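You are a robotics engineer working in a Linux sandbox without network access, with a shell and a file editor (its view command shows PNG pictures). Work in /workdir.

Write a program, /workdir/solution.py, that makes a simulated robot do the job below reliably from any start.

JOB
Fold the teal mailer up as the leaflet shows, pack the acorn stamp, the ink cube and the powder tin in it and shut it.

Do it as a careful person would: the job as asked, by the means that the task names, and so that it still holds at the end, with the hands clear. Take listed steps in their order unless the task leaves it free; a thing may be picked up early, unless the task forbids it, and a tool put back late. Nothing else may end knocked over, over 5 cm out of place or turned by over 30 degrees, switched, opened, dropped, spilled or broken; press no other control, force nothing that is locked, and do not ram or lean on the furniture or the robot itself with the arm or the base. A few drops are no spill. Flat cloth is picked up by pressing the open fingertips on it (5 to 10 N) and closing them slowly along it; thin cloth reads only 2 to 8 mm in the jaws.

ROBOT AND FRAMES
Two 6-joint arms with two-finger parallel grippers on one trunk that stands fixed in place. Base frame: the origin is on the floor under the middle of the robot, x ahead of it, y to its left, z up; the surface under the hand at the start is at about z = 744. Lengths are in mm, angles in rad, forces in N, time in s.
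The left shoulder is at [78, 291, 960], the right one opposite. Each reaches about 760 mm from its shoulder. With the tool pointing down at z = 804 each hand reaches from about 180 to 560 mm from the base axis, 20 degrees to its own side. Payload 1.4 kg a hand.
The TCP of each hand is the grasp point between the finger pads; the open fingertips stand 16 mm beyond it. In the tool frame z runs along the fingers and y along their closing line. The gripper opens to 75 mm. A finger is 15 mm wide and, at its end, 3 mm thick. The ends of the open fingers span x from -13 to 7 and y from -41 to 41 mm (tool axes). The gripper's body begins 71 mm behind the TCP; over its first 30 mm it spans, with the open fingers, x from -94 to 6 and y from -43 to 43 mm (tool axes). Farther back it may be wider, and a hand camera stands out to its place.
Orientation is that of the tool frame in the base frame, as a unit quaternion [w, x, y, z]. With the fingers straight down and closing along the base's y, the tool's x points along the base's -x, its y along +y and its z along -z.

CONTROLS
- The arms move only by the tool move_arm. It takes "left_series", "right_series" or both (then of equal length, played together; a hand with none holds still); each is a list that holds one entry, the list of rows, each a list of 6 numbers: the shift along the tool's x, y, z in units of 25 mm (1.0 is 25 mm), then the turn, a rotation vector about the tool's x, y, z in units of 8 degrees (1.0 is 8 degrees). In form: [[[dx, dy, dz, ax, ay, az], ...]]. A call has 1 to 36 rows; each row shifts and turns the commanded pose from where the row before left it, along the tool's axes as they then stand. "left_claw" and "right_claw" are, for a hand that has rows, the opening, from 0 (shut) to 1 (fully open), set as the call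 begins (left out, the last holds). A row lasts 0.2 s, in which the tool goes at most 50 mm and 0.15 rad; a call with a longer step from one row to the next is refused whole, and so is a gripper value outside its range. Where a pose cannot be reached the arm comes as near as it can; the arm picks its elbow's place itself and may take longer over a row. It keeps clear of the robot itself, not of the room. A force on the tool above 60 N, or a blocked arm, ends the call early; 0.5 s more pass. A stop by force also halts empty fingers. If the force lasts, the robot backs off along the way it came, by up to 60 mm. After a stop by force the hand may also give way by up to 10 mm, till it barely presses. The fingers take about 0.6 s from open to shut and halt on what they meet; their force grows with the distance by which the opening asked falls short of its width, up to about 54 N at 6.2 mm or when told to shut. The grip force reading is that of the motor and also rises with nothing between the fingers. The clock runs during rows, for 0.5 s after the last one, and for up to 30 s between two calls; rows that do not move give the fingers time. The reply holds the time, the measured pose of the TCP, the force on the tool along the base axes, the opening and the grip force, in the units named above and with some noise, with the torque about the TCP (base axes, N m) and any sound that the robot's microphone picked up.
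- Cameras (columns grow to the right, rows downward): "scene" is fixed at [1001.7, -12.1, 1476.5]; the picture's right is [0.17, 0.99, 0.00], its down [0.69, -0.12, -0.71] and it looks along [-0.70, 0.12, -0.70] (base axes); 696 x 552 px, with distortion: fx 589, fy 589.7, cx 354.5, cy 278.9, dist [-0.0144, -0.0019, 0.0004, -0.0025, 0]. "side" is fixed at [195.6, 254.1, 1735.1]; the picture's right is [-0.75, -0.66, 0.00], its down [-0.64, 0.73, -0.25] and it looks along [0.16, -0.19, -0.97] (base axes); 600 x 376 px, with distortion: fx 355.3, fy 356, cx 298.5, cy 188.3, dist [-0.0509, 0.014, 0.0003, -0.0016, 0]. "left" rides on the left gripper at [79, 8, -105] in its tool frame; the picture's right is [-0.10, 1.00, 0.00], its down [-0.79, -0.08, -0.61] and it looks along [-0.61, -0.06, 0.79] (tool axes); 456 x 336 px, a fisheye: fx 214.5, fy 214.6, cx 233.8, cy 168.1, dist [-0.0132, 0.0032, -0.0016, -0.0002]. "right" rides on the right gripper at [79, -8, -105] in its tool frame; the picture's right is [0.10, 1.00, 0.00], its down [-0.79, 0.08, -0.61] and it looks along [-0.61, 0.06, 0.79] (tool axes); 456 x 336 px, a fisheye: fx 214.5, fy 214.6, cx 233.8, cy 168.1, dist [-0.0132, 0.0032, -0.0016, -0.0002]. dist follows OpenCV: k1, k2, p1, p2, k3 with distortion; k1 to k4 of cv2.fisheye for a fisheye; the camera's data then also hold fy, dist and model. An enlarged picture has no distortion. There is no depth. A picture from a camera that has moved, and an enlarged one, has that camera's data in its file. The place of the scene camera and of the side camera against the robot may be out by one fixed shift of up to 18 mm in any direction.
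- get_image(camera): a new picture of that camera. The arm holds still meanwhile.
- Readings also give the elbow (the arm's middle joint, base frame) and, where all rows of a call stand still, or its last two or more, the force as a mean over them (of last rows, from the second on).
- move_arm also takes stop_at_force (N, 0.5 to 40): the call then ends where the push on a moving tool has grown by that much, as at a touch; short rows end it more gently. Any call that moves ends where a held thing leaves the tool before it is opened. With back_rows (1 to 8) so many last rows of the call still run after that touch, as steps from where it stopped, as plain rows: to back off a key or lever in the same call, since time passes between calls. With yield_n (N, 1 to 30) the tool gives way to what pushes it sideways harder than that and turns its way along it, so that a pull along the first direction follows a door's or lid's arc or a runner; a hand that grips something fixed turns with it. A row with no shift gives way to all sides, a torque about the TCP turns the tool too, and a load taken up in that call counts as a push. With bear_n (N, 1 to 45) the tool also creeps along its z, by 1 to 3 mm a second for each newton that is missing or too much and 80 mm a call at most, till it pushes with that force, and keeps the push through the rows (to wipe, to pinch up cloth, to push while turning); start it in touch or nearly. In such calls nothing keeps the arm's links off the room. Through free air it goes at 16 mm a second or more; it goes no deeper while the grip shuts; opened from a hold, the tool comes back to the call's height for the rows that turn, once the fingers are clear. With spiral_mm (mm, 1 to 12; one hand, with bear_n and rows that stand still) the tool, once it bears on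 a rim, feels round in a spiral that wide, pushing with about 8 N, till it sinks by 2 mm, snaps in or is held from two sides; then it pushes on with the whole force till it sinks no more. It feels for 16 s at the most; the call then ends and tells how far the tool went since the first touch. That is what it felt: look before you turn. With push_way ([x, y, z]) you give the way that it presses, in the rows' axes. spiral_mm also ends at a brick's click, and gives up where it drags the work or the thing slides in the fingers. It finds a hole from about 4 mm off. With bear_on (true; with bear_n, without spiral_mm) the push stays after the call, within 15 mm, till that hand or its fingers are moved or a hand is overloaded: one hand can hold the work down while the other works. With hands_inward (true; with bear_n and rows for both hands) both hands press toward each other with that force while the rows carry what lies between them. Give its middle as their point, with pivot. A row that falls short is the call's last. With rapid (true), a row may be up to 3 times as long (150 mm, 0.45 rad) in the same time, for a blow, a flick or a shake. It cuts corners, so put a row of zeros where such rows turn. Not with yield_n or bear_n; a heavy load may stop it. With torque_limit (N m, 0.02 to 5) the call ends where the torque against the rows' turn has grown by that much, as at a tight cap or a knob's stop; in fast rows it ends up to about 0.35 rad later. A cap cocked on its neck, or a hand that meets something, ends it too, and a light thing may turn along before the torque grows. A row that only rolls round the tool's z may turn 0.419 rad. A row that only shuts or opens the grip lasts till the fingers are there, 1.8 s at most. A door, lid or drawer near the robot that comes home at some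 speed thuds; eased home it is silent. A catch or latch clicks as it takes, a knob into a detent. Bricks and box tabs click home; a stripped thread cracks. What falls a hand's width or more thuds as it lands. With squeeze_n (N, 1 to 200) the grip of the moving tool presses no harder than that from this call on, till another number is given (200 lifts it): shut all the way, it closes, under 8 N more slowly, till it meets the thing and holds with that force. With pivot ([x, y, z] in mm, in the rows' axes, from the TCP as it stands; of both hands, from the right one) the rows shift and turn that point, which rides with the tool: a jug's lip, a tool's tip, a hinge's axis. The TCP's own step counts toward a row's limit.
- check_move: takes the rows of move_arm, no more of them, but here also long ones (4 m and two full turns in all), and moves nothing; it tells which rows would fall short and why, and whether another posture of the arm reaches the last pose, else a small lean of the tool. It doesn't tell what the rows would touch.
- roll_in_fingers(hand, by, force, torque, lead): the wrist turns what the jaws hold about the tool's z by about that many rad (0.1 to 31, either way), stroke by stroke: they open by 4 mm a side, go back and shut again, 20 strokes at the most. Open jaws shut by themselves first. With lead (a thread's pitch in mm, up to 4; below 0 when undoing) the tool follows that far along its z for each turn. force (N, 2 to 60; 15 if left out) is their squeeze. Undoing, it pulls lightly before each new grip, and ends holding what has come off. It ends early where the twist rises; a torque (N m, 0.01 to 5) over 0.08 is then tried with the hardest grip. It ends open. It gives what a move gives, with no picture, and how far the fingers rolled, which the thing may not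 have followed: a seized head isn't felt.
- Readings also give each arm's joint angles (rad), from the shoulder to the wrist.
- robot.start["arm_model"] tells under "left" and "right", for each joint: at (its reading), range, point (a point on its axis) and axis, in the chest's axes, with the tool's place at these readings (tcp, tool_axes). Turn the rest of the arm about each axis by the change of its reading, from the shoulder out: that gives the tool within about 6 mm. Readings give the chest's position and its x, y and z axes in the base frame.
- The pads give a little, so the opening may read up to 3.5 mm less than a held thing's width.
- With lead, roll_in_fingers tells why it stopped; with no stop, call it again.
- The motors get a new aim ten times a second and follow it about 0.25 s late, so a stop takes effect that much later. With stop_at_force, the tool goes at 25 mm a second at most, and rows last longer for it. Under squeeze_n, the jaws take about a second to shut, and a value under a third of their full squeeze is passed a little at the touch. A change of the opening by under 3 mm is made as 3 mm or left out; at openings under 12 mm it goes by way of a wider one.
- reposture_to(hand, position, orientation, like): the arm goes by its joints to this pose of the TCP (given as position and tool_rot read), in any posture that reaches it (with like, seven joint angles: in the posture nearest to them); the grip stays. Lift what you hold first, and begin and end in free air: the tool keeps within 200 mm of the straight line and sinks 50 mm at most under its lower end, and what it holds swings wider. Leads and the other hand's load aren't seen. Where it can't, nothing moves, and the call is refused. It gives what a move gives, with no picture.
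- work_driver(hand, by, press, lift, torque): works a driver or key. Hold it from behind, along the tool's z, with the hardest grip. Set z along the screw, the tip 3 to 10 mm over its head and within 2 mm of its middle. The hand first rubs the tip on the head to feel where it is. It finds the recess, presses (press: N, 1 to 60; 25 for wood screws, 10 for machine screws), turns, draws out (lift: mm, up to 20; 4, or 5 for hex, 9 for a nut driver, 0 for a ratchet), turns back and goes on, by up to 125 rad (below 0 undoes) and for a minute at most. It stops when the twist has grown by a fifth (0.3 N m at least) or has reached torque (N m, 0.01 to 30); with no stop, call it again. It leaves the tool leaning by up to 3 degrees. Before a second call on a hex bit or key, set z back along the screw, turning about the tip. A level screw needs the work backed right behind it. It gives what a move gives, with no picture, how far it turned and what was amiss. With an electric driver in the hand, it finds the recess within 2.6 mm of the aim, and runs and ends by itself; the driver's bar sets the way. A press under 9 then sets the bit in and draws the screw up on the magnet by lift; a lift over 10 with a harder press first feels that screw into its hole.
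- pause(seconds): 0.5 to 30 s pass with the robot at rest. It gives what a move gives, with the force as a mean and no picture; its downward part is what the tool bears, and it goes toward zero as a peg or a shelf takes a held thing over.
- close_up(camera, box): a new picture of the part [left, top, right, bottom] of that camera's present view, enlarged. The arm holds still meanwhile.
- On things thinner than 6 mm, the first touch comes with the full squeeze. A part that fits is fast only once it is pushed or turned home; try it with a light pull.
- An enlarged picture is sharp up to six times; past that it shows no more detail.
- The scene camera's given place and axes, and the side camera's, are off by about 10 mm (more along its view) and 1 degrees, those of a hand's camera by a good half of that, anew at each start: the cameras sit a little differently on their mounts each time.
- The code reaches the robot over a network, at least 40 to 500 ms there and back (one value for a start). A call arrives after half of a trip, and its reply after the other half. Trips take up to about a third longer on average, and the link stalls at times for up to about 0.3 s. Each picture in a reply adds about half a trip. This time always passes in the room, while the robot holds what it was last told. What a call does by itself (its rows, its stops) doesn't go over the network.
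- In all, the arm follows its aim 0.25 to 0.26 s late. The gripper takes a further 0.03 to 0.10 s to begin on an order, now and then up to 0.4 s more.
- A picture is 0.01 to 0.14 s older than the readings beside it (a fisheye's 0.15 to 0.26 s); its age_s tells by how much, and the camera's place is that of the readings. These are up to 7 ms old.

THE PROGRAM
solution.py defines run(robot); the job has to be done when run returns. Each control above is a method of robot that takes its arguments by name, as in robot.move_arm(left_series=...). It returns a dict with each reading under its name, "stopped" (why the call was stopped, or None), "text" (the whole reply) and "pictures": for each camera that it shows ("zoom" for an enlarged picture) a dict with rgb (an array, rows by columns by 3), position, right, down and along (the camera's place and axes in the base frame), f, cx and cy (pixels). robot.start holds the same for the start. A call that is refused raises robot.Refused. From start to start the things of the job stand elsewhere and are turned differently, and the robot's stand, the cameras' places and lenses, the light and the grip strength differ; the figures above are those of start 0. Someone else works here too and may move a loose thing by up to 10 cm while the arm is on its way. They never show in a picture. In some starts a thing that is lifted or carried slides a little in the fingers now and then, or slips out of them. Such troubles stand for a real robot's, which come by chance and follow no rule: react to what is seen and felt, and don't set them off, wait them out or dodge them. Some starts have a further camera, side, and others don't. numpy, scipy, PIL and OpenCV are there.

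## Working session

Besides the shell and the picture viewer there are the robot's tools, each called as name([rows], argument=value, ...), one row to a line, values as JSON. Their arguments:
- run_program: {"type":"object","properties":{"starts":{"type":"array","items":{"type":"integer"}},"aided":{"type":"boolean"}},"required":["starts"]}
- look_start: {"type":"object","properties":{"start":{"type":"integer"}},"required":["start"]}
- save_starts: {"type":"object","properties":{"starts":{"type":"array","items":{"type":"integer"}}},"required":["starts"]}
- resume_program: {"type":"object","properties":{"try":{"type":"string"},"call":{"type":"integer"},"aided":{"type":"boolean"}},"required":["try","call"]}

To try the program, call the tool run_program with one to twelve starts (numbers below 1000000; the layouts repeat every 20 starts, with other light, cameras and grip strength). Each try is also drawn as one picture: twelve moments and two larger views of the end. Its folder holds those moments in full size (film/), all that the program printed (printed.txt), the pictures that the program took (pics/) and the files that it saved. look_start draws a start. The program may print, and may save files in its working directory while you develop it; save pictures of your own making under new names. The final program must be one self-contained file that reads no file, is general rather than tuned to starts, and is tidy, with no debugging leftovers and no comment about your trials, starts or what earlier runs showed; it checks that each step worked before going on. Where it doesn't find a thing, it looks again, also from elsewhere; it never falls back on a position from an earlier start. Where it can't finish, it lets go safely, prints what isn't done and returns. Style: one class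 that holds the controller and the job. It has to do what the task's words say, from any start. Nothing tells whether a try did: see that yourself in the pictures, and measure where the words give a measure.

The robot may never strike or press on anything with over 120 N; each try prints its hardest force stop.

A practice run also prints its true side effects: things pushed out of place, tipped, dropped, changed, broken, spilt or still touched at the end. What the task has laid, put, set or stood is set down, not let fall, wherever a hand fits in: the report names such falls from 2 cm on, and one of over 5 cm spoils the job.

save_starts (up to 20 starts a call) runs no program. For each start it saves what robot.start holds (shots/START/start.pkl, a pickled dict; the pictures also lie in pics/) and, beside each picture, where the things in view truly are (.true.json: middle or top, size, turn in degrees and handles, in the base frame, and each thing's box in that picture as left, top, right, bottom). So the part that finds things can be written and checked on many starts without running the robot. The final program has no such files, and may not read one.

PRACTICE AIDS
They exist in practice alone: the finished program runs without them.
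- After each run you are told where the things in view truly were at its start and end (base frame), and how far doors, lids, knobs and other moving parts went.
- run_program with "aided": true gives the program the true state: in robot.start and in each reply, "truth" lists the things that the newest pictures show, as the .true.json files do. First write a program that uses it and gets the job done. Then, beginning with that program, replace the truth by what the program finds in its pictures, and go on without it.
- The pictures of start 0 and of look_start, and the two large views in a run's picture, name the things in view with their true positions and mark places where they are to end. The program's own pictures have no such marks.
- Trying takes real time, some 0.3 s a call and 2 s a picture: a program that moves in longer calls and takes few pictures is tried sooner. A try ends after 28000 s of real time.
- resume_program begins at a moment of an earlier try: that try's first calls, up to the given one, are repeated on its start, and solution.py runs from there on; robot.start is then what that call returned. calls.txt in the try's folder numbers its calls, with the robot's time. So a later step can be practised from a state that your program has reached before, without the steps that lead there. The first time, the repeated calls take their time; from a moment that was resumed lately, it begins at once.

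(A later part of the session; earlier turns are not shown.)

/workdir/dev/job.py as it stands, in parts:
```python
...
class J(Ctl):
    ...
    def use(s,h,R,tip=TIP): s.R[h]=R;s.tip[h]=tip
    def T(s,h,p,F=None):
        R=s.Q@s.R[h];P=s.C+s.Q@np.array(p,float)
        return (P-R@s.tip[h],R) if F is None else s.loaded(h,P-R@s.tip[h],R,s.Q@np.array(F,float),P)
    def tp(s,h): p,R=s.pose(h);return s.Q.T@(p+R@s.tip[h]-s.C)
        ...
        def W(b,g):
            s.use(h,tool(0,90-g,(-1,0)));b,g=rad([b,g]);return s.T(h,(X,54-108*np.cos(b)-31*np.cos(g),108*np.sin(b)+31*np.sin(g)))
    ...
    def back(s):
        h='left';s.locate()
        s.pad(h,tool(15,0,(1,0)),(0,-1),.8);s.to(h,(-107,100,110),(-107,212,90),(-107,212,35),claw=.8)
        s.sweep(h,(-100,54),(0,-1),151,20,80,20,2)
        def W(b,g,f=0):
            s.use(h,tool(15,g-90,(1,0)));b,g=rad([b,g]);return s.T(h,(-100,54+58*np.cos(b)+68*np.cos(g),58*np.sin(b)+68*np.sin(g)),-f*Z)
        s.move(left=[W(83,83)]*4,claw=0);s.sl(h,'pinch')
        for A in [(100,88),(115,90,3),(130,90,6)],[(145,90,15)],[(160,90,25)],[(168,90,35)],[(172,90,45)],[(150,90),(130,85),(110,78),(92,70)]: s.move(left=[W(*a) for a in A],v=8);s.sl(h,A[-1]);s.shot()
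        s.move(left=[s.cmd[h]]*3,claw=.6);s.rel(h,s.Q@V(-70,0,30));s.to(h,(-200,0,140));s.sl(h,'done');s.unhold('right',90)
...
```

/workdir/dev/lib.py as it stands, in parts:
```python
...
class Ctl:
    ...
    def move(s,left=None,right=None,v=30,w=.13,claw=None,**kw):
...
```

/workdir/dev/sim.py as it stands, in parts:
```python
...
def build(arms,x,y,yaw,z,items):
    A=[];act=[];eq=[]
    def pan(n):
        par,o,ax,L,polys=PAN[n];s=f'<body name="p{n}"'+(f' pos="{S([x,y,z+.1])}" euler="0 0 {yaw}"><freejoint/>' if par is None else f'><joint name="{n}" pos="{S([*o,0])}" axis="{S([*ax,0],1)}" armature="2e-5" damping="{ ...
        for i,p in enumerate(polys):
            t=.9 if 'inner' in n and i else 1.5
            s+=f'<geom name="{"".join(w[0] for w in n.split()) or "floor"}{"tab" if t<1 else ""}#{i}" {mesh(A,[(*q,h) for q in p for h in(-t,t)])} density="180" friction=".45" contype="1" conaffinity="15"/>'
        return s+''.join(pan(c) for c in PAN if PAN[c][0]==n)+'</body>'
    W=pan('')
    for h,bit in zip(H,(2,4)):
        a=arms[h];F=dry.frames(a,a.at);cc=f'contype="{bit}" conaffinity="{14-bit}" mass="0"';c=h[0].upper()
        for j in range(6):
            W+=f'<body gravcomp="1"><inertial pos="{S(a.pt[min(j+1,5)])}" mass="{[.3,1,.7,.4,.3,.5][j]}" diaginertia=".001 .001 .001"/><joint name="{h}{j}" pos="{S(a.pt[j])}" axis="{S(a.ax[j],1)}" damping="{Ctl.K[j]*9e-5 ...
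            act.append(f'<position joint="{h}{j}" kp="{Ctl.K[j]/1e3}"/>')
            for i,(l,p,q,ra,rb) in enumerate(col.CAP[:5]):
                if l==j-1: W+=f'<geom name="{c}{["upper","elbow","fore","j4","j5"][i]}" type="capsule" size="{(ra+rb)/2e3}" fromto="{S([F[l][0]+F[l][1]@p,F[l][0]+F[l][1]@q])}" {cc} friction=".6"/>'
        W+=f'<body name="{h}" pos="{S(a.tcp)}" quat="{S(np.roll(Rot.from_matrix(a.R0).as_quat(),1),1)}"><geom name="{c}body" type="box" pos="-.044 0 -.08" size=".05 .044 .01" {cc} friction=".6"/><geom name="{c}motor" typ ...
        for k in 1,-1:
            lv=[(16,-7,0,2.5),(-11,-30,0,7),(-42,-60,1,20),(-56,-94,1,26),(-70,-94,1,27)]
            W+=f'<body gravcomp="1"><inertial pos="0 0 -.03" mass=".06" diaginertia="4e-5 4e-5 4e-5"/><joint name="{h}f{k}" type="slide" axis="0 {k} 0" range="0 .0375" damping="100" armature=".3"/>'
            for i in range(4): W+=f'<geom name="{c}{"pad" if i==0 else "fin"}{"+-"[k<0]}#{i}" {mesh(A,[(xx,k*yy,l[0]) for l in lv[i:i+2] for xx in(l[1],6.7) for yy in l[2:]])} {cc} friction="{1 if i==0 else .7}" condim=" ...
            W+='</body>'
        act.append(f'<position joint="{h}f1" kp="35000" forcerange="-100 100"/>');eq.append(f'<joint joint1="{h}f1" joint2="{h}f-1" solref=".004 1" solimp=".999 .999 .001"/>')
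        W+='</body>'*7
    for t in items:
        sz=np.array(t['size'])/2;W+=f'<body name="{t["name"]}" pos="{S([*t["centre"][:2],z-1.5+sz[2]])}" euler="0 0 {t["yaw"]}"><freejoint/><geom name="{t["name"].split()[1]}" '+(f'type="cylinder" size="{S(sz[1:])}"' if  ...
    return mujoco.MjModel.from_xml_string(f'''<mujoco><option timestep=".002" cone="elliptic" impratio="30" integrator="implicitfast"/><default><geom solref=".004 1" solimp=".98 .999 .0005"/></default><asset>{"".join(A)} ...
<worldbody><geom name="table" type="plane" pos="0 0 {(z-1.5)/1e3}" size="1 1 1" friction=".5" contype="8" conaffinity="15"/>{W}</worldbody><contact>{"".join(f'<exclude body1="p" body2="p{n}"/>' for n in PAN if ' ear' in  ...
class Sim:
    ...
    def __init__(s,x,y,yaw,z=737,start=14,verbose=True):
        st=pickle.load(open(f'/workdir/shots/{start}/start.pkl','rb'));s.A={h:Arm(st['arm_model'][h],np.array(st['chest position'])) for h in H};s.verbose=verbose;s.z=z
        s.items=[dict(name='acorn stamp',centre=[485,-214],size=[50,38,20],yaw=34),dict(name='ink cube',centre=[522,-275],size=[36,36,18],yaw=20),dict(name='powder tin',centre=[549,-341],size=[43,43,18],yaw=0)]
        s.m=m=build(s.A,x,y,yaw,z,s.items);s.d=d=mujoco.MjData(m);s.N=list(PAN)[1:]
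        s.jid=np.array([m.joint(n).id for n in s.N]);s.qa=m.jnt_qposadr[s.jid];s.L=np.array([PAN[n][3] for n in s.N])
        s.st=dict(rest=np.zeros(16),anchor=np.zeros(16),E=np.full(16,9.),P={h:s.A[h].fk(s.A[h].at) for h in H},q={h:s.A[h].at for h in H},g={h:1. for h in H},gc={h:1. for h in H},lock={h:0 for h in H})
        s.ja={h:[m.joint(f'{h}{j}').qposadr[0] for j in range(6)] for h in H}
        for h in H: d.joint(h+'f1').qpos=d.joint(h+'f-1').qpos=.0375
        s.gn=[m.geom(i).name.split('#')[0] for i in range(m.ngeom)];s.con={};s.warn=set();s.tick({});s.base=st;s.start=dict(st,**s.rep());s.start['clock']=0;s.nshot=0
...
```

View /workdir/v/a.png

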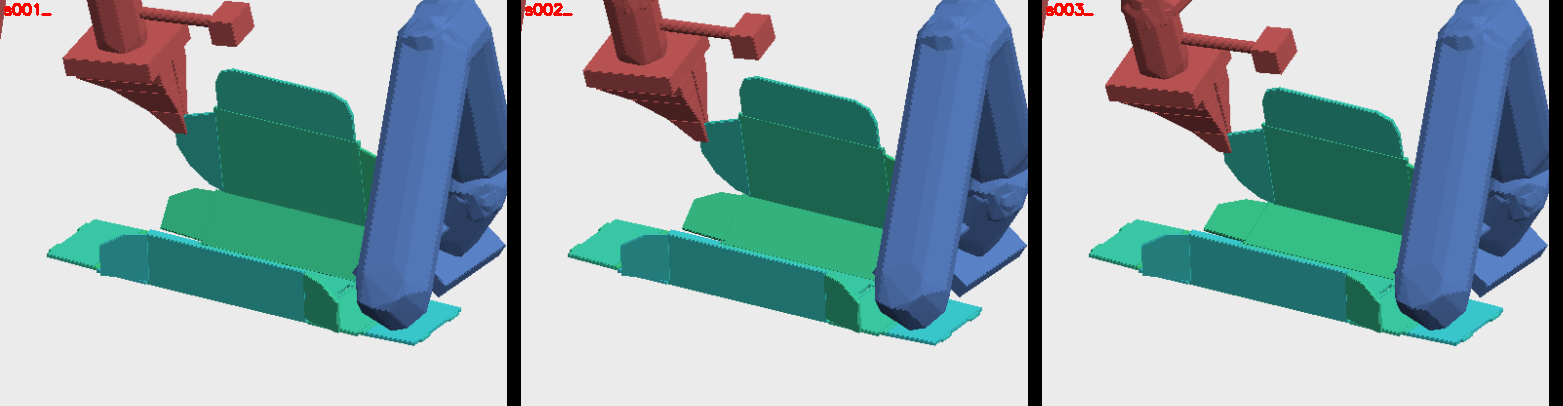

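```bash
cd /workdir/dev && python - <<'E'
s=open('sim.py').read()
s=s.replace('<geom solref=".004 1" solimp=".98 .999 .0005"/>','<geom solref=".008 1" solimp=".9 .98 .001"/>').replace('armature="2e-5" damping="{L*2e-5}"','armature="3e-4" damping="{L*4e-5}"').replace('impratio="30"','impratio="100"')
s=s.replace("s.d=d=mujoco.MjData(m);","m.dof_armature[:6]=[.2]*3+[1e-3]*3;s.d=d=mujoco.MjData(m);mujoco.mj_setConst(m,d);")
open('sim.py','w').write(s)
s=open('job.py').read()
s=s.replace("def T(s,h,p,F=None):","def T(s,h,p,F=None,at=None):").replace("s.Q@np.array(F,float),P)","s.Q@np.array(F,float),P if at is None else s.C+s.Q@at)")
s=s.replace("def W(b,g,f=0):","def W(b,g,f=0,m=0):").replace("return s.T(h,(-100,54+58*np.cos(b)+68*np.cos(g),58*np.sin(b)+68*np.sin(g)),-f*Z)","p=V(-100,54+58*np.cos(b),58*np.sin(b))\n            return s.T(h,p+68*V(0,np.cos(g),np.sin(g)),m*V(0,-np.sin(b),np.cos(b))-f*Z,p+25*Z)")
s=s.replace("s.move(left=[W(83,83)]*4","s.move(left=[W(83,83,0,4)]*4").replace("[(100,88),(115,90,3),(130,90,6)],[(145,90,15)],[(160,90,25)],[(168,90,35)],[(172,90,45)],[(150,90),(130,85),(110,78),(92,70)]","[(100,88,0,9),(115,90,0,9),(130,90,0,9)],[(145,90,8,9)],[(160,90,18,9)],[(168,90,28,9)],[(172,90,38,9)],[(150,90,0,6),(130,85,0,4),(110,78,0,2),(92,65)]")
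open('job.py','w').write(s)
E
./s
```

```text
== front0
  hold 30 85 5 F -1 1 28 | X=374 Y=121 Z=737 yaw=-84 {Rpad-/bw:18 Rpad+/bw:10}
  push -0.9 -41 -111 -1 F 1 -10 2 | {Lpad-/table:8 Lpad-/fw:5}
  up -44 -100 55 F 1 -9 -1 | fw=4 bw=18 X=378 Z=754 tilt=19
  up -44 -36 137 F 0 -8 5 | bw=54 X=399 Y=125 Z=781 tilt=55
  off -45 -44 146 F 0 2 -1 | fw=0 bw=19 X=378 Y=123 Z=755 tilt=19
== front1
  56 -43 -24 115 F 0 -3 -2 | fw=3 bw=55 X=398 Y=125 Z=782 tilt=56 {Lfin-/fw:1 Lpad-/fw:2}
  pinch -44 -14 120 F 0 0 -3 | fw=5 bw=58 X=401 tilt=59 {Lpad-/fw:39 Lpad+/fw:47 Lfin+/fw:14}
  half -44 -43 83 F 2 1 3 | fw=50 bw=29 X=382 Y=123 Z=764 tilt=29 {Lfin-/fw:12}
  flat -45 -51 31 F 1 2 0 | fw=89 bw=22 X=378 Z=737 tilt=1
  hold 133 0 2 F -4 1 37 | rwt=2 Y=126 {Rpad+/row:33 Rpad-/row:4}
 fw=58 Y=124
== front2
  135 -21 -35 32 F 1 -8 9 | fw=124 X=380
  (145, 15) -21 -29 26 F 3 -6 10 | fw=138 {lfe/low:1 rfe/row:1}
  (160, 25) -21 -22 15 F 4 -3 16 | fw=161 lfe=-15 rfe=-15 {lfe/low:31 rfe/row:31}
  (168, 35) -21 -20 6 F 6 0 16 | fw=176 lfe=-32 rfe=-32
  (172, 45) -21 -20 4 F 5 0 31 | fw=179 lfe=-35 rfe=-35 {Lpad-/floor:6}
  done -25 -69 100 F -1 2 -2 | fw=92 lfe=-15 rfe=-15
== back
  80 -102 87 130 F -3 5 2 | bw=73 l=7 llw=2 {Lpad+/llw:1 Lpad-/llw:3}
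  pinch -101 66 126 F -2 3 2 | bw=79 l=3 llw=-2 X=374 yaw=-82 {Lpad-/llw:41 Lpad+/llw:38}
  (130, 90, 0, 9) -98 1 115 F -1 4 9 | bw=124 l=-37 llw=-6 X=364 Y=120 yaw=-78
  (145, 90, 8, 9) -99 -15 98 F 4 1 11 | bw=144 l=-59 llw=-8 X=362 {lbe/low:5 rbe/row:5 Lfin+/llw:9 Lfin-/llw:7}
  (160, 90, 18, 9) -100 -24 80 F 7 0 13 | bw=163 l=-78 lbe=-19 rbe=-19 {lbe/low:31 rbe/row:31}
  (168, 90, 28, 9) -103 -27 66 F 13 1 11 | bw=177 l=-92 lbe=-33 rbe=-33
  (172, 90, 38, 9) -105 -27 64 F 11 1 27 | bw=179 l=-94 rbe=-35 {lbe/llw:3 floor/l:5}
!! unreachable left 19.5 [-0.05, 0.94, 1.02, 1.54, 1.31, 1.61]
```

```bash
cd /workdir && wc -l dev/*.py
```

```text
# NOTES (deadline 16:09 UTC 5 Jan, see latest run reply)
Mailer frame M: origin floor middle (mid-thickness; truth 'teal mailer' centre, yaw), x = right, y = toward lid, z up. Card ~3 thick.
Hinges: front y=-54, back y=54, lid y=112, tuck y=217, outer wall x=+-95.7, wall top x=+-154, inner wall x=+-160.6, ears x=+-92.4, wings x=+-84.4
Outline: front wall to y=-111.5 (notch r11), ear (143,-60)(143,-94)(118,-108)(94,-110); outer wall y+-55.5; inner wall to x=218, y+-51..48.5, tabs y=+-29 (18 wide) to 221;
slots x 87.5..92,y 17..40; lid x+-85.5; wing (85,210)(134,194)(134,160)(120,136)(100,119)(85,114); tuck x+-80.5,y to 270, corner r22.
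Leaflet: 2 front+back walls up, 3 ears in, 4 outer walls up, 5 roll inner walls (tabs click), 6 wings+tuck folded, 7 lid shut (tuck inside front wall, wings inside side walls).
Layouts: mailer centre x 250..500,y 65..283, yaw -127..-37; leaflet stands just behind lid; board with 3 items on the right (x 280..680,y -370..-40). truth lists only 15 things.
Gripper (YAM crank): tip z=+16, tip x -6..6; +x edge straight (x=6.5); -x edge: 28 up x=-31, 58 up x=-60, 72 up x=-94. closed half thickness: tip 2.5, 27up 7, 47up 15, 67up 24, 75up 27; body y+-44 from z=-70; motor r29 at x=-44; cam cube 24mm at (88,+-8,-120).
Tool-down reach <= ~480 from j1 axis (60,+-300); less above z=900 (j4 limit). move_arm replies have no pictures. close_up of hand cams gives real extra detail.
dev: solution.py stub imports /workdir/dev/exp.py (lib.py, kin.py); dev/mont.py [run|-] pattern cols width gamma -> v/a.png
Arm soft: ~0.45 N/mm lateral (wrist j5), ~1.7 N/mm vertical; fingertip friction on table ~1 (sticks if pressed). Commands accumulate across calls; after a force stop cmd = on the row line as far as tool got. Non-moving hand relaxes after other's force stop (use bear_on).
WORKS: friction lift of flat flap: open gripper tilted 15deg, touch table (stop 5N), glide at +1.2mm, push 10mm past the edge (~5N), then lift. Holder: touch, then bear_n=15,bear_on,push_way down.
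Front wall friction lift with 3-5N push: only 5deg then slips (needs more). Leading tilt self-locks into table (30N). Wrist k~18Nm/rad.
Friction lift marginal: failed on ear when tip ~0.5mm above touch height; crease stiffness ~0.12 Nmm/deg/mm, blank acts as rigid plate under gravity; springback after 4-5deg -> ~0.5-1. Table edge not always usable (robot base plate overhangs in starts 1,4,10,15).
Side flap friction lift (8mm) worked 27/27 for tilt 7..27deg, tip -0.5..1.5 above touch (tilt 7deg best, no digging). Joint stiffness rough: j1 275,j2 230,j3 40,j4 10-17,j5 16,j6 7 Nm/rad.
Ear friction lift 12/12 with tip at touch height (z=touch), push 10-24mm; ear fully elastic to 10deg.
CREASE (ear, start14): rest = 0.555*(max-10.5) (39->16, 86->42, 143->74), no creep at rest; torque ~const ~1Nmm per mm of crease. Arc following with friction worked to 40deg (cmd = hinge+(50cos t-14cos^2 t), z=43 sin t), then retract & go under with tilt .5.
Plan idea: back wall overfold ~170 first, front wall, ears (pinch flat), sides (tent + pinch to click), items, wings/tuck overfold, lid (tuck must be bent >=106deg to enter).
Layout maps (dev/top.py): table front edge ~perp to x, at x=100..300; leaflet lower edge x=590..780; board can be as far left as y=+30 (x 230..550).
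Front wall friction lift WORKS with 11-15N push in line with holder (40N), using compliance feed-forward c.loaded(); 7N fails. Self-collision check acts on COMMANDED pose (~10-15mm margin), reported only in text ("out of reach ... would meet the other arm"), 'stopped' stays None.
   26 dev/col.py
   51 dev/dry.py
   26 dev/e1.py
    1 dev/exp.py
   19 dev/fit2.py
   25 dev/fitcol.py
  139 dev/job.py
   78 dev/job_old1.py
  135 dev/job_old2.py
   39 dev/kin.py
  142 dev/lib.py
   13 dev/mont.py
   15 dev/reach.py
   20 dev/rect.py
   16 dev/rg.py
  148 dev/sim.py
   17 dev/stiff.py
   17 dev/t_needle.py
   20 dev/top.py
  947 total
```

```bash
cd /workdir && cat dev/job.py && cat dev/lib.py
```

```text
from lib import *
rad=np.radians;TIP=np.array([0,0,16.]);V=lambda *a:np.array(a,float);Z=V(0,0,1)
def tool(lx,ly,cam): return frame([np.tan(rad(lx)),np.tan(rad(ly)),-1],x=[*cam,0])
class J(Ctl):
    def __init__(s,robot):
        super().__init__(robot);s.done=[];s.locate();s.R={};s.tip={}
    def locate(s):
        s.image('scene');s.C,s.Q=s.M();s.C[2]=s.start['truth'][0]['centre'][2]
    def use(s,h,R,tip=TIP): s.R[h]=R;s.tip[h]=tip
    def T(s,h,p,F=None,at=None):
        R=s.Q@s.R[h];P=s.C+s.Q@np.array(p,float)
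        return (P-R@s.tip[h],R) if F is None else s.loaded(h,P-R@s.tip[h],R,s.Q@np.array(F,float),P if at is None else s.C+s.Q@at)
    def tp(s,h): p,R=s.pose(h);return s.Q.T@(p+R@s.tip[h]-s.C)
    def to(s,h,*P,**k): return s.move(**{h:[s.T(h,p) for p in P]},**k)
    def sl(s,h,tag): print(' ',tag,*s.tp(h).round().astype(int),'F',*(s.Q.T@s.F(h)).round().astype(int),'|',(s.last['stopped'] or '')[:20],*[l for l in s.last['text'].split('\n') if 'sound' in l.lower() or 'click' in l],end='');s.ang()
    def need(s,**k):
        d={''.join(w[0] for w in n.split()):t.get('now') for n,t in s.truth.items()}
        for n,(a,b) in k.items():
            if not a<=d[n]<=b: print('FAIL',n,d[n]);raise Blocked()
    def pic(s,p=(0,0,40),r=170): s.zoom('side',s.C+s.Q@V(*p),r,'c')
    def touch(s,h):
        z=s.tp(h)[2];s.rel(h,[0,0,-z-1],v=6);c=-1
        for _ in range(8):
            z=s.tp(h)[2];s.rel(h,[0,0,-3]);c-=3
            if z-s.tp(h)[2]<1.3: break
        z=s.tp(h)[2];return z+.15*(z-c)
    def hold(s,h,x,y,n=30,ly=0,z=60,lx=35,cam=(1,0),F=(0,0)):
        k=1 if h=='right' else -1
        s.use(h,tool(-lx*k,ly,(k*cam[0],cam[1])));s.to(h,(x,y,z),(x,y,15),claw=0);z=s.touch(h);s.held=V(x,y,z)
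        s.move(**{h:[s.T(h,s.held,V(*F,-n)*t) for t in(.3,.6,1)]},v=12);s.sl(h,'hold')
    def unhold(s,h,d=40): s.to(h,s.held,v=15);s.to(h,s.held+d*Z)
    def park(s,*hs):
        s.move(**{h:[(V(300,400 if h=='left' else -300,950),tool(0,0,(-1,0)))] for h in hs})
    def pad(s,h,R,u,claw):
        s.use(h,R,TIP+V(0,-37.5*claw*np.sign(R[:2,1]@u),0))
    def needle(s,h,E,u,cam,r,ang,push,lift,tilt=8):
        s.pad(h,tool(tilt*u[0],tilt*u[1],cam),u,.7);E=V(*E,0);u=V(*u,0)
        s.to(h,E-11*u+60*Z,E-11*u+12*Z,claw=.7);E[2]=z=s.touch(h)
        s.move(**{h:[s.T(h,E-11*u+3*Z),s.T(h,E-9*u,-4*Z),s.T(h,E,-4*Z+7*u),s.T(h,E,push*u-2*Z)]},v=6);s.sl(h,'push %.1f'%z)
        P=[]
        for t in rad(np.arange(2,ang+1,2)):
            d=u*np.cos(t)-Z*np.sin(t);n=u*np.sin(t)+Z*np.cos(t)
            P.append(s.T(h,E+r*u-r*d,push*d+lift*n))
        for p in P[:10],P[10:]: s.move(**{h:p},v=8);s.sl(h,'up')
        s.to(h,E+r*u-(r+12)*d,v=15);s.sl(h,'off');return z
    def sweep(s,h,O,u,r,a,b,deep,lift,R=None,gap=0,**k):
        """O hinge point, u way from the flat edge to the hinge, r edge radius"""
        O=V(*O,0);u=V(*u,0);P=[]
        for t in np.linspace(a,b,int(abs(a-b)/8)+2):
            t=rad(t);d=u*np.cos(t)-Z*np.sin(t);n=u*np.sin(t)+Z*np.cos(t)
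            f=s.R[h][:,2];f=unit(u*(f@u)+Z*f[2])
            p=O-(r+gap)*d+deep*(f if f@n<0 else d)-1.5*n
            P.append(s.T(h,p,lift*n+lift*max(0,np.cos(t))*d))
        s.move(**{h:P},v=15,**k);s.sl(h,b)
    def front0(s):
        h='left';s.park(*H);s.hold('right',30,85,30,5)
        s.needle(h,(-45,-111.5),(0,1),(-1,0),165.5,56,8,2)
    def front1(s):
        h='left';X=-45;s.pad(h,tool(0,28,(-1,0)),(0,1),.6)
        s.sweep(h,(X,54),(0,1),165.5,56,14,0,0,gap=14,claw=.6)
        s.sweep(h,(X,54),(0,1),165.5,14,56,26,2)
        def W(b,g):
            s.use(h,tool(0,90-g,(-1,0)));b,g=rad([b,g]);return s.T(h,(X,54-108*np.cos(b)-31*np.cos(g),108*np.sin(b)+31*np.sin(g)))
        s.move(left=[W(62,62)]*4,claw=0);s.sl(h,'pinch')
        s.move(left=[W(b,g) for b,g in zip(np.linspace(60,28,5),np.linspace(62,80,5))],v=15);s.sl(h,'half');s.unhold('right',30);s.to('right',(200,30,120))
        s.move(left=[W(b,g) for b,g in zip(np.linspace(24,0,4),np.linspace(82,90,4))]+[W(0,g) for g in(100,110,120,100,90)],v=15);s.sl(h,'flat')
        s.locate();s.hold('right',135,0,42,8,lx=36,cam=(0,-1))
        s.move(left=[W(0,65)],v=15);s.move(left=[s.cmd[h]]*3,claw=.5)
    def front2(s):
        h='left';X=-25;s.locate();s.to(h,(X,-90,75));s.pad(h,tool(22,10,(-1,0)),(0,1),.5);s.to(h,(X,-105,75),(X,-105,25))
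        s.sweep(h,(X,-54),(0,1),57.5,50,135,16,4)
        P=lambda r,t,f:s.T(h,(X,-54-r*np.cos(rad(t)),3+r*np.sin(rad(t))),-f*Z+V(0,4*np.sin(rad(t))*(f>0),0))
        for A in [(145,15)],[(160,25)],[(168,35)],[(172,45)]: s.move(left=[P(45,t,f) for t,f in A],v=6);s.sl(h,A[-1])
        s.move(left=[P(45,t,0) for t in(140,110,80)],v=12);s.to(h,(X,-70,100));s.sl(h,'done');s.need(fw=(70,100))
    def back(s):
        h='left';s.locate()
        s.pad(h,tool(15,0,(1,0)),(0,-1),.8);s.to(h,(-107,100,110),(-107,212,90),(-107,212,35),claw=.8)
        s.sweep(h,(-100,54),(0,-1),151,20,80,20,2)
        def W(b,g,f=0,m=0):
            s.use(h,tool(15,g-90,(1,0)));b,g=rad([b,g]);p=V(-100,54+58*np.cos(b),58*np.sin(b))
            return s.T(h,p+68*V(0,np.cos(g),np.sin(g)),m*V(0,-np.sin(b),np.cos(b))-f*Z,p+25*Z)
        s.move(left=[W(83,83,0,4)]*4,claw=0);s.sl(h,'pinch')
        for A in [(100,88,0,9),(115,90,0,9),(130,90,0,9)],[(145,90,8,9)],[(160,90,18,9)],[(168,90,28,9)],[(172,90,38,9)],[(150,90,0,6),(130,85,0,4),(110,78,0,2),(92,65)]: s.move(left=[W(*a) for a in A],v=8);s.sl(h,A[-1]);s.shot()
        s.move(left=[s.cmd[h]]*3,claw=.6);s.rel(h,s.Q@V(-70,0,30));s.to(h,(-200,0,140));s.sl(h,'done');s.unhold('right',90)
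    def ears(s,k):
        h,o=H[::-1] if k>0 else H
        s.use(h,tool(-25*k,0,(-k,-.45)));s.to(h,(200*k,-20,110),claw=0);s.locate();s.hold(o,-35*k,-8,35,16,z=90)
        for j in -1,1:
            P=[]
            for t in np.linspace(-60,163,20):
                s.use(h,tool(-k*np.interp(t,[30,120],[35,25]),np.interp(t,[0,100],[0,30 if j>0 else 0]),(-k,-.45)));t=rad(t)
                e=V(k*np.cos(t),-j*np.sin(t),0);n=V(-k*np.sin(t),-j*np.cos(t),0)
                P.append(s.T(h,V(92.4*k,57*j,22)+37*e-5*n,2*n))
            s.use(h,tool(-35*k,0,(-k,-.45)));s.to(h,(175*k,0,70),(175*k,105*j,30),(125*k,105*j,22))
            s.move(**{h:P},v=12);s.sl(h,'ear');s.move(**{h:P[:10:-1]},v=15);s.to(h,(150*k,10*j,40),(150*k,0,90));s.sl(h,'off')
        s.image(h,'h')
        s.need(llw=(-10,10),rlw=(-10,10))
        if k<0: s.unhold(o,80)
    def nudge(s,k):
        h,o=H[::-1] if k>0 else H
        s.locate();s.use(h,tool(-25*k,0,(-k,-.45)));s.to(h,(170*k,-60,45),(130*k,-110,45),(75*k,-105,42));s.to(h,(75*k,-52,42),v=12);s.sl(h,'nudge')
        s.to(h,(75*k,-90,42),(150*k,-100,60),(200*k,0,80))
    def side1(s,k):
        h,o=H[::-1] if k>0 else H
        s.locate();Y=-4
        if k<0: s.hold(o,-35*k,-15,30,15,z=90)
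        s.use(h,tool(0,0,(0,-1)));s.to(h,(230*k,Y,80))
        for tilt,push in (8,8),(13,8),(4,7):
            s.needle(h,(218*k,Y),(-k,0),(0,-1),64,56,push,1.6,tilt)
            if sum(s.truth[h+n]['now'] for n in(' outer wall',' wall top',' inner wall'))>9: break
        s.pad(h,tool(-25*k,12,(0,-1)),(-k,0),.6)
        s.sweep(h,(154*k,-8),(-k,0),64,56,20,15,0,gap=18,claw=.6)
        s.sweep(h,(154*k,-8),(-k,0),64,24,62,22,1.6)
        def W(a,g,T=0):
            s.use(h,tool(-k*(90-g),15,(0,-1)));a,g=rad([a,g]);return s.T(h,(k*(95.7+58.3*np.cos(a)+42*np.cos(g)),-8,58.3*np.sin(a)+42*np.sin(g)),T*V(k*np.cos(a),0,np.sin(a)))
        s.move(**{h:[W(3,65)]*4},claw=0);s.sl(h,'pinch')
        for A in [(3,70,-6),(3,90,-8),(3,112,-8)],[(30,112,-3),(55,112,0),(80,112,0)],[(40,90)]: s.move(**{h:[W(*a) for a in A]},v=10);s.sl(h,A[-1])
        s.move(**{h:[s.cmd[h]]*3},claw=.5);s.rel(h,s.cmd[h][1][:,2]*-40);s.sl(h,'off')
    def side2(s,k):
        h,o=H[::-1] if k>0 else H
        def P(x,z,tilt,fx=0,fz=0):
            s.use(h,tool(-tilt*k,20,(0,-1)));return s.T(h,(k*x,-8,z),V(-k*fx,0,-fz))
        s.move(**{h:[P(200,100,10),P(190,60,10)]},claw=0);s.sl(h,'low')
        for A in [(150,58,10,2),(135,55,10,4,3)],[(128,40,10,4,6)],[(130,25,10,5,8)],[(132,16,10,7,9)],[(130,30,10),(130,60,10),(160,75,10)]:
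            s.move(**{h:[P(*a) for a in A]},v=8);s.sl(h,A[-1])
        s.use(h,tool(-45*k,20,(0,-1)));s.to(h,(190*k,-8,60),(180*k,-8,12));s.sweep(h,(95.7*k,-8),(-k,0),60,20,92,14,2);s.sweep(h,(95.7*k,-8),(-k,0),60,92,35,14,0);s.to(h,(190*k,-8,30))
    def lidup(s,k):
        h,o=H[::-1] if k>0 else H
        s.use(h,tool(-45*k,0,(-k,-.45)));s.to(h,(190*k,0,140),(180*k,130,100),(95*k,130,95))
        s.to(h,(95*k,55,100),v=15);s.sl(h,'lid');s.to(h,(95*k,110,95),v=15);s.to(h,(180*k,110,100),(210*k,-10,140));s.sl(h,'nudged')
    def side3(s,k):
        h,o=H[::-1] if k>0 else H
        s.locate();s.pad(h,tool(-45*k,22,(0,-1)),(-k,0),.75);s.to(h,(230*k,-10,120),(215*k,-10,28),claw=.75)
        for t,c,x,z in (45,.75,150,28),(45,.75,128,28),(40,.72,113,37),(35,.7,98,40),(20,.65,98,35),(10,.56,98,28),(3,.42,98,20),(0,.28,97,12),(0,.18,97,10),(0,0,97,10):
            s.pad(h,tool(-t*k,22,(0,-1)),(-k,0),max(c,.13));s.to(h,(x*k,-10,z),v=8,claw=c);s.sl(h,s.last[h+'_finger_gap']);s.shot('',[(-90,3)],span=400)
        s.image(h,'h')
        s.move(**{h:[s.cmd[h]]*2},claw=.4);s.rel(h,s.cmd[h][1][:,2]*-70);s.to(h,(200*k,-30,100));s.sl(h,'off');s.image(h,'h');s.unhold(o,80)
STAGES='front0 front1 front2 back ears:-1 ears:1 nudge:1 side1:1 side2:1 lidup:1 side3:1'.split()
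def run(robot): stages(resume(robot,J),STAGES)
import numpy as np, cv2, pickle, os
from kin import *
np.set_printoptions(precision=1,suppress=True,linewidth=200)
def unit(v): v=np.array(v,float); return v/np.linalg.norm(v)
def frame(z,x=None,y=None):
    z=unit(z)
    if x is not None: x=unit(np.array(x,float)-z*np.dot(x,z)); y=np.cross(z,x)
    else: y=unit(np.array(y,float)-z*np.dot(y,z)); x=np.cross(y,z)
    return np.column_stack([x,y,z])
def project(c,P):
    P=np.atleast_2d(P)-c['position']
    x,y,z=P@c['right'],P@c['down'],P@c['along']
    m=c.get('model');d=c.get('dist')
    if m=='fisheye':
        r=np.hypot(x,y)+1e-9;t=np.arctan2(r,z);t2=t*t
        k=t*(1+t2*(d[0]+t2*(d[1]+t2*(d[2]+t2*d[3]))))/r
        a,b=x*k,y*k
    else:
        a,b=x/z,y/z
        if m=='radial':
            r2=a*a+b*b;k=1+r2*(d[0]+r2*(d[1]+r2*d[4]))
            a,b=a*k+2*d[2]*a*b+d[3]*(r2+2*a*a),b*k+d[2]*(r2+2*b*b)+2*d[3]*a*b
    return np.column_stack([c['f']*a+c['cx'],c.get('fy',c['f'])*b+c['cy']])
H=('left','right')
class Blocked(Exception): pass
class Ctl:
    def __init__(s,robot,start=None):
        s.r=robot;st=start or robot.start;s.start=st;s.last=dict(robot.start)
        s.arm={h:Arm(st['arm_model'][h],np.array(st['chest position'])) for h in H}
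        s.cmd={h:s.pose(h) for h in H};s.n=0;s.truth={};s.note(robot.start);s.ns=0;s.log=[]
    def __getstate__(s):
        d=dict(s.__dict__);d.pop('r');return d
    def note(s,r):
        for k,v in r.items():
            if k!='pictures': s.last[k]=v
        for t in r.get('truth') or []: s.truth[t['name'].replace('teal mailer','').strip()]=t
    def call(s,name,**k):
        r=getattr(s.r,name)(**k);s.n+=1;s.note(r);return r
    def pose(s,h): return np.array(s.last[h+'_position']),quat(s.last[h+'_tool_rot'])
    def q(s,h): return np.array(s.last[h+'_joint angles'])[[0,1,3,4,5,6]]
    def F(s,h): return np.array(s.last[h+'_force'])
    def interp(s,h,way,v,w):
        p,R=s.cmd[h];out=[];base=s.arm[h].pt[0]
        def split(p,R):
            a=np.cross([0,0,-1],R[:,2]);n=np.linalg.norm(a);a=a/max(n,1e-9)*np.arctan2(n,-R[2,2])
            x=rotv(-a)@R[:,0];nat=np.arctan2(*(p-base)[1::-1])+np.pi
            return a,nat+(np.arctan2(x[1],x[0])-nat+np.pi)%(2*np.pi)-np.pi
        for p1,R1 in way:
            p1=np.array(p1,float);R1=R if R1 is None else R1
            (a,r),(a1,r1)=split(p,R),split(p1,R1)
            n=max(1,int(np.ceil(max(np.linalg.norm(p1-p)/v,1.1*np.hypot(np.linalg.norm(a1-a),r1-r)/w)-1e-6)))
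            for t in np.arange(1,n+1)/n:
                out.append((p+(p1-p)*t,rotv(a+(a1-a)*t)@rotv([0,0,r+(r1-r)*t])@np.diag([1.,-1,-1])))
            p,R=p1,R1
        return out
    def move(s,left=None,right=None,v=30,w=.13,claw=None,**kw):
        paths={h:s.interp(h,x,v,w) for h,x in(('left',left),('right',right)) if x is not None}
        n=max(map(len,paths.values()))
        for h,P in paths.items():
            P+=[P[-1]]*(n-len(P))
            q=s.q(h);bad=0
            for p,R in P:
                q,e=s.arm[h].ik(p,R,q);bad=max(bad,e)
            if bad>1: print('!! unreachable',h,round(bad,1),np.round(q,2).tolist())
            if bad>15: raise Blocked()
        for i in range(0,n,36):
            a=dict(kw)
            for h,P in paths.items():
                p,R=s.cmd[h];rows=[]
                for p1,R1 in P[i:i+36]:
                    rows.append(np.r_[R.T@(p1-p)/25,np.degrees(logr(R.T@R1))/8].tolist());p,R=p1,R1
                a[h+'_series']=[rows];s.cmd[h]=(p,R)
                if claw is not None: a[h+'_claw']=claw[h] if isinstance(claw,dict) else claw
            r=s.call('move_arm',**a)
            s.log.append((dict(s.cmd),{k:v for k,v in r.items() if k not in('pictures','truth')},list(paths),kw))
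            for l in r['text'].split('\n'):
                if 'out of reach' in l: print('!!',s.n,l[:10],l[55:230]);raise Blocked()
            if r['stopped']:
                for h in paths: s.cmd[h]=s.pose(h)
                break
        return r
    def go(s,h,p,R=None,**k): return s.move(**{h:[(p,R)]},**k)
    def rel(s,h,d,**k): return s.go(h,s.cmd[h][0]+np.array(d,float),**k)
    def show(s,h,tag=''):
        p,R=s.pose(h)
        print(f'[{s.n}] {tag} t={s.last["clock"]}',h,p,'err',p-s.cmd[h][0],np.degrees(logr(R@s.cmd[h][1].T)),'F',s.F(h),'gap',s.last[h+'_finger_gap'],s.last['stopped'] or '')
    def cam(s,name):
        c=s.start['pictures'][name]
        if name in H:
            p0,R0=np.array(s.start[name+'_position']),quat(s.start[name+'_tool_rot']);p,R=s.pose(name);Q=R@R0.T
            c=dict(c,position=p+Q@(c['position']-p0),right=Q@c['right'],down=Q@c['down'],along=Q@c['along'])
        return c
    def zoom(s,name,P,rad,tag=None):
        c=s.cam(name);u,v=project(c,P)[0];r=rad*c['f']/np.linalg.norm(P-c['position'])
        hh,ww=c['rgb'].shape[:2];a=r*ww/hh
        b=[int(max(0,u-a)),int(max(0,v-r)),int(min(ww,u+a)),int(min(hh,v+r))]
        z=s.call('close_up',camera=name,box=b)['pictures']['zoom']
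        if tag: s.save(z,tag)
        return z
    def image(s,name,tag=None):
        z=s.call('get_image',camera=name)['pictures'][name]
        if tag: s.save(z,tag)
        return z
    def save(s,z,tag):
        s.ns+=1;cv2.imwrite(f's{s.ns:03d}_{tag}.png',z['rgb'][:,:,::-1])
        pickle.dump((z,dict(s.last)),open(f's{s.ns:03d}_{tag}.pkl','wb'))
    def M(s):
        t=s.truth[''];a=np.radians(t['yaw'])
        return np.array(t['centre'],float),rotv([0,0,a])
    def ang(s,full=False):
        d={''.join(w[0] for w in k.split()):round(t['now']) for k,t in s.truth.items() if 'now' in t}
        t=s.truth[''];d.update(zip(['X','Y','Z','yaw','tilt'],map(round,t['centre']+[t['yaw'],t['tilt']])))
        old={} if full else getattr(s,'old',{});ch={k:v for k,v in d.items() if abs(v-old.get(k,0))>1};s.old={**old,**ch}
        print('',*[f'{k}={v}' for k,v in ch.items()],'{'+s.r.flush()+'}' if type(s.r).__name__=='Sim' else '')
    def shot(s,*a,**k):
        if type(s.r).__name__=='Sim': s.r.shot(*a,**k)
    K=np.array([280,280,280,14.5,12,8.])*1000
    def loaded(s,h,p,R,F,at=None):
        """command that leaves the tool at p,R while it pushes with F at point at"""
        q,e=s.arm[h].ik(p,R,s.q(h));p0,R0,J=s.arm[h].jac(q)
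        F=np.array(F,float);T=np.cross((at if at is not None else p)-p,F)
        p1,R1=s.arm[h].fk(q+J.T@np.r_[F,T]/s.K)
        return p+p1-p0,R1@R0.T@R

def resume(robot,cls):
    import glob
    if not robot.start.get('clock'): return cls(robot)
    for f in sorted(glob.glob('/workdir/runs/*/ck_*_%s.pkl'%robot.start['clock']))[::-1]:
        d=pickle.load(open(f,'rb'))
        if np.abs(np.subtract(d['last']['left_position'],robot.start['left_position'])).max()<1:
            c=cls.__new__(cls);c.__dict__.update(d);c.r=robot;c.log=[];c.note(robot.start);return c
    raise SystemExit('no checkpoint')
def stages(c,names):
    for n in names:
        if n in c.done: continue
        print('==',n,'from call',c.n);a=n.split(':')
        try: getattr(c,a[0])(*map(int,a[1:]))
        except Blocked: c.pic(r=260);break
        c.done.append(n)
        c.call('pause',seconds=.5);c.ang(True)
        d=c.__getstate__();d['log']=[];pickle.dump(d,open(f'ck_{c.n}_{c.last["clock"]}.pkl','wb'))
    print('== end at call',c.n);pickle.dump((c.log,c.arm),open('log.pkl','wb'))
```

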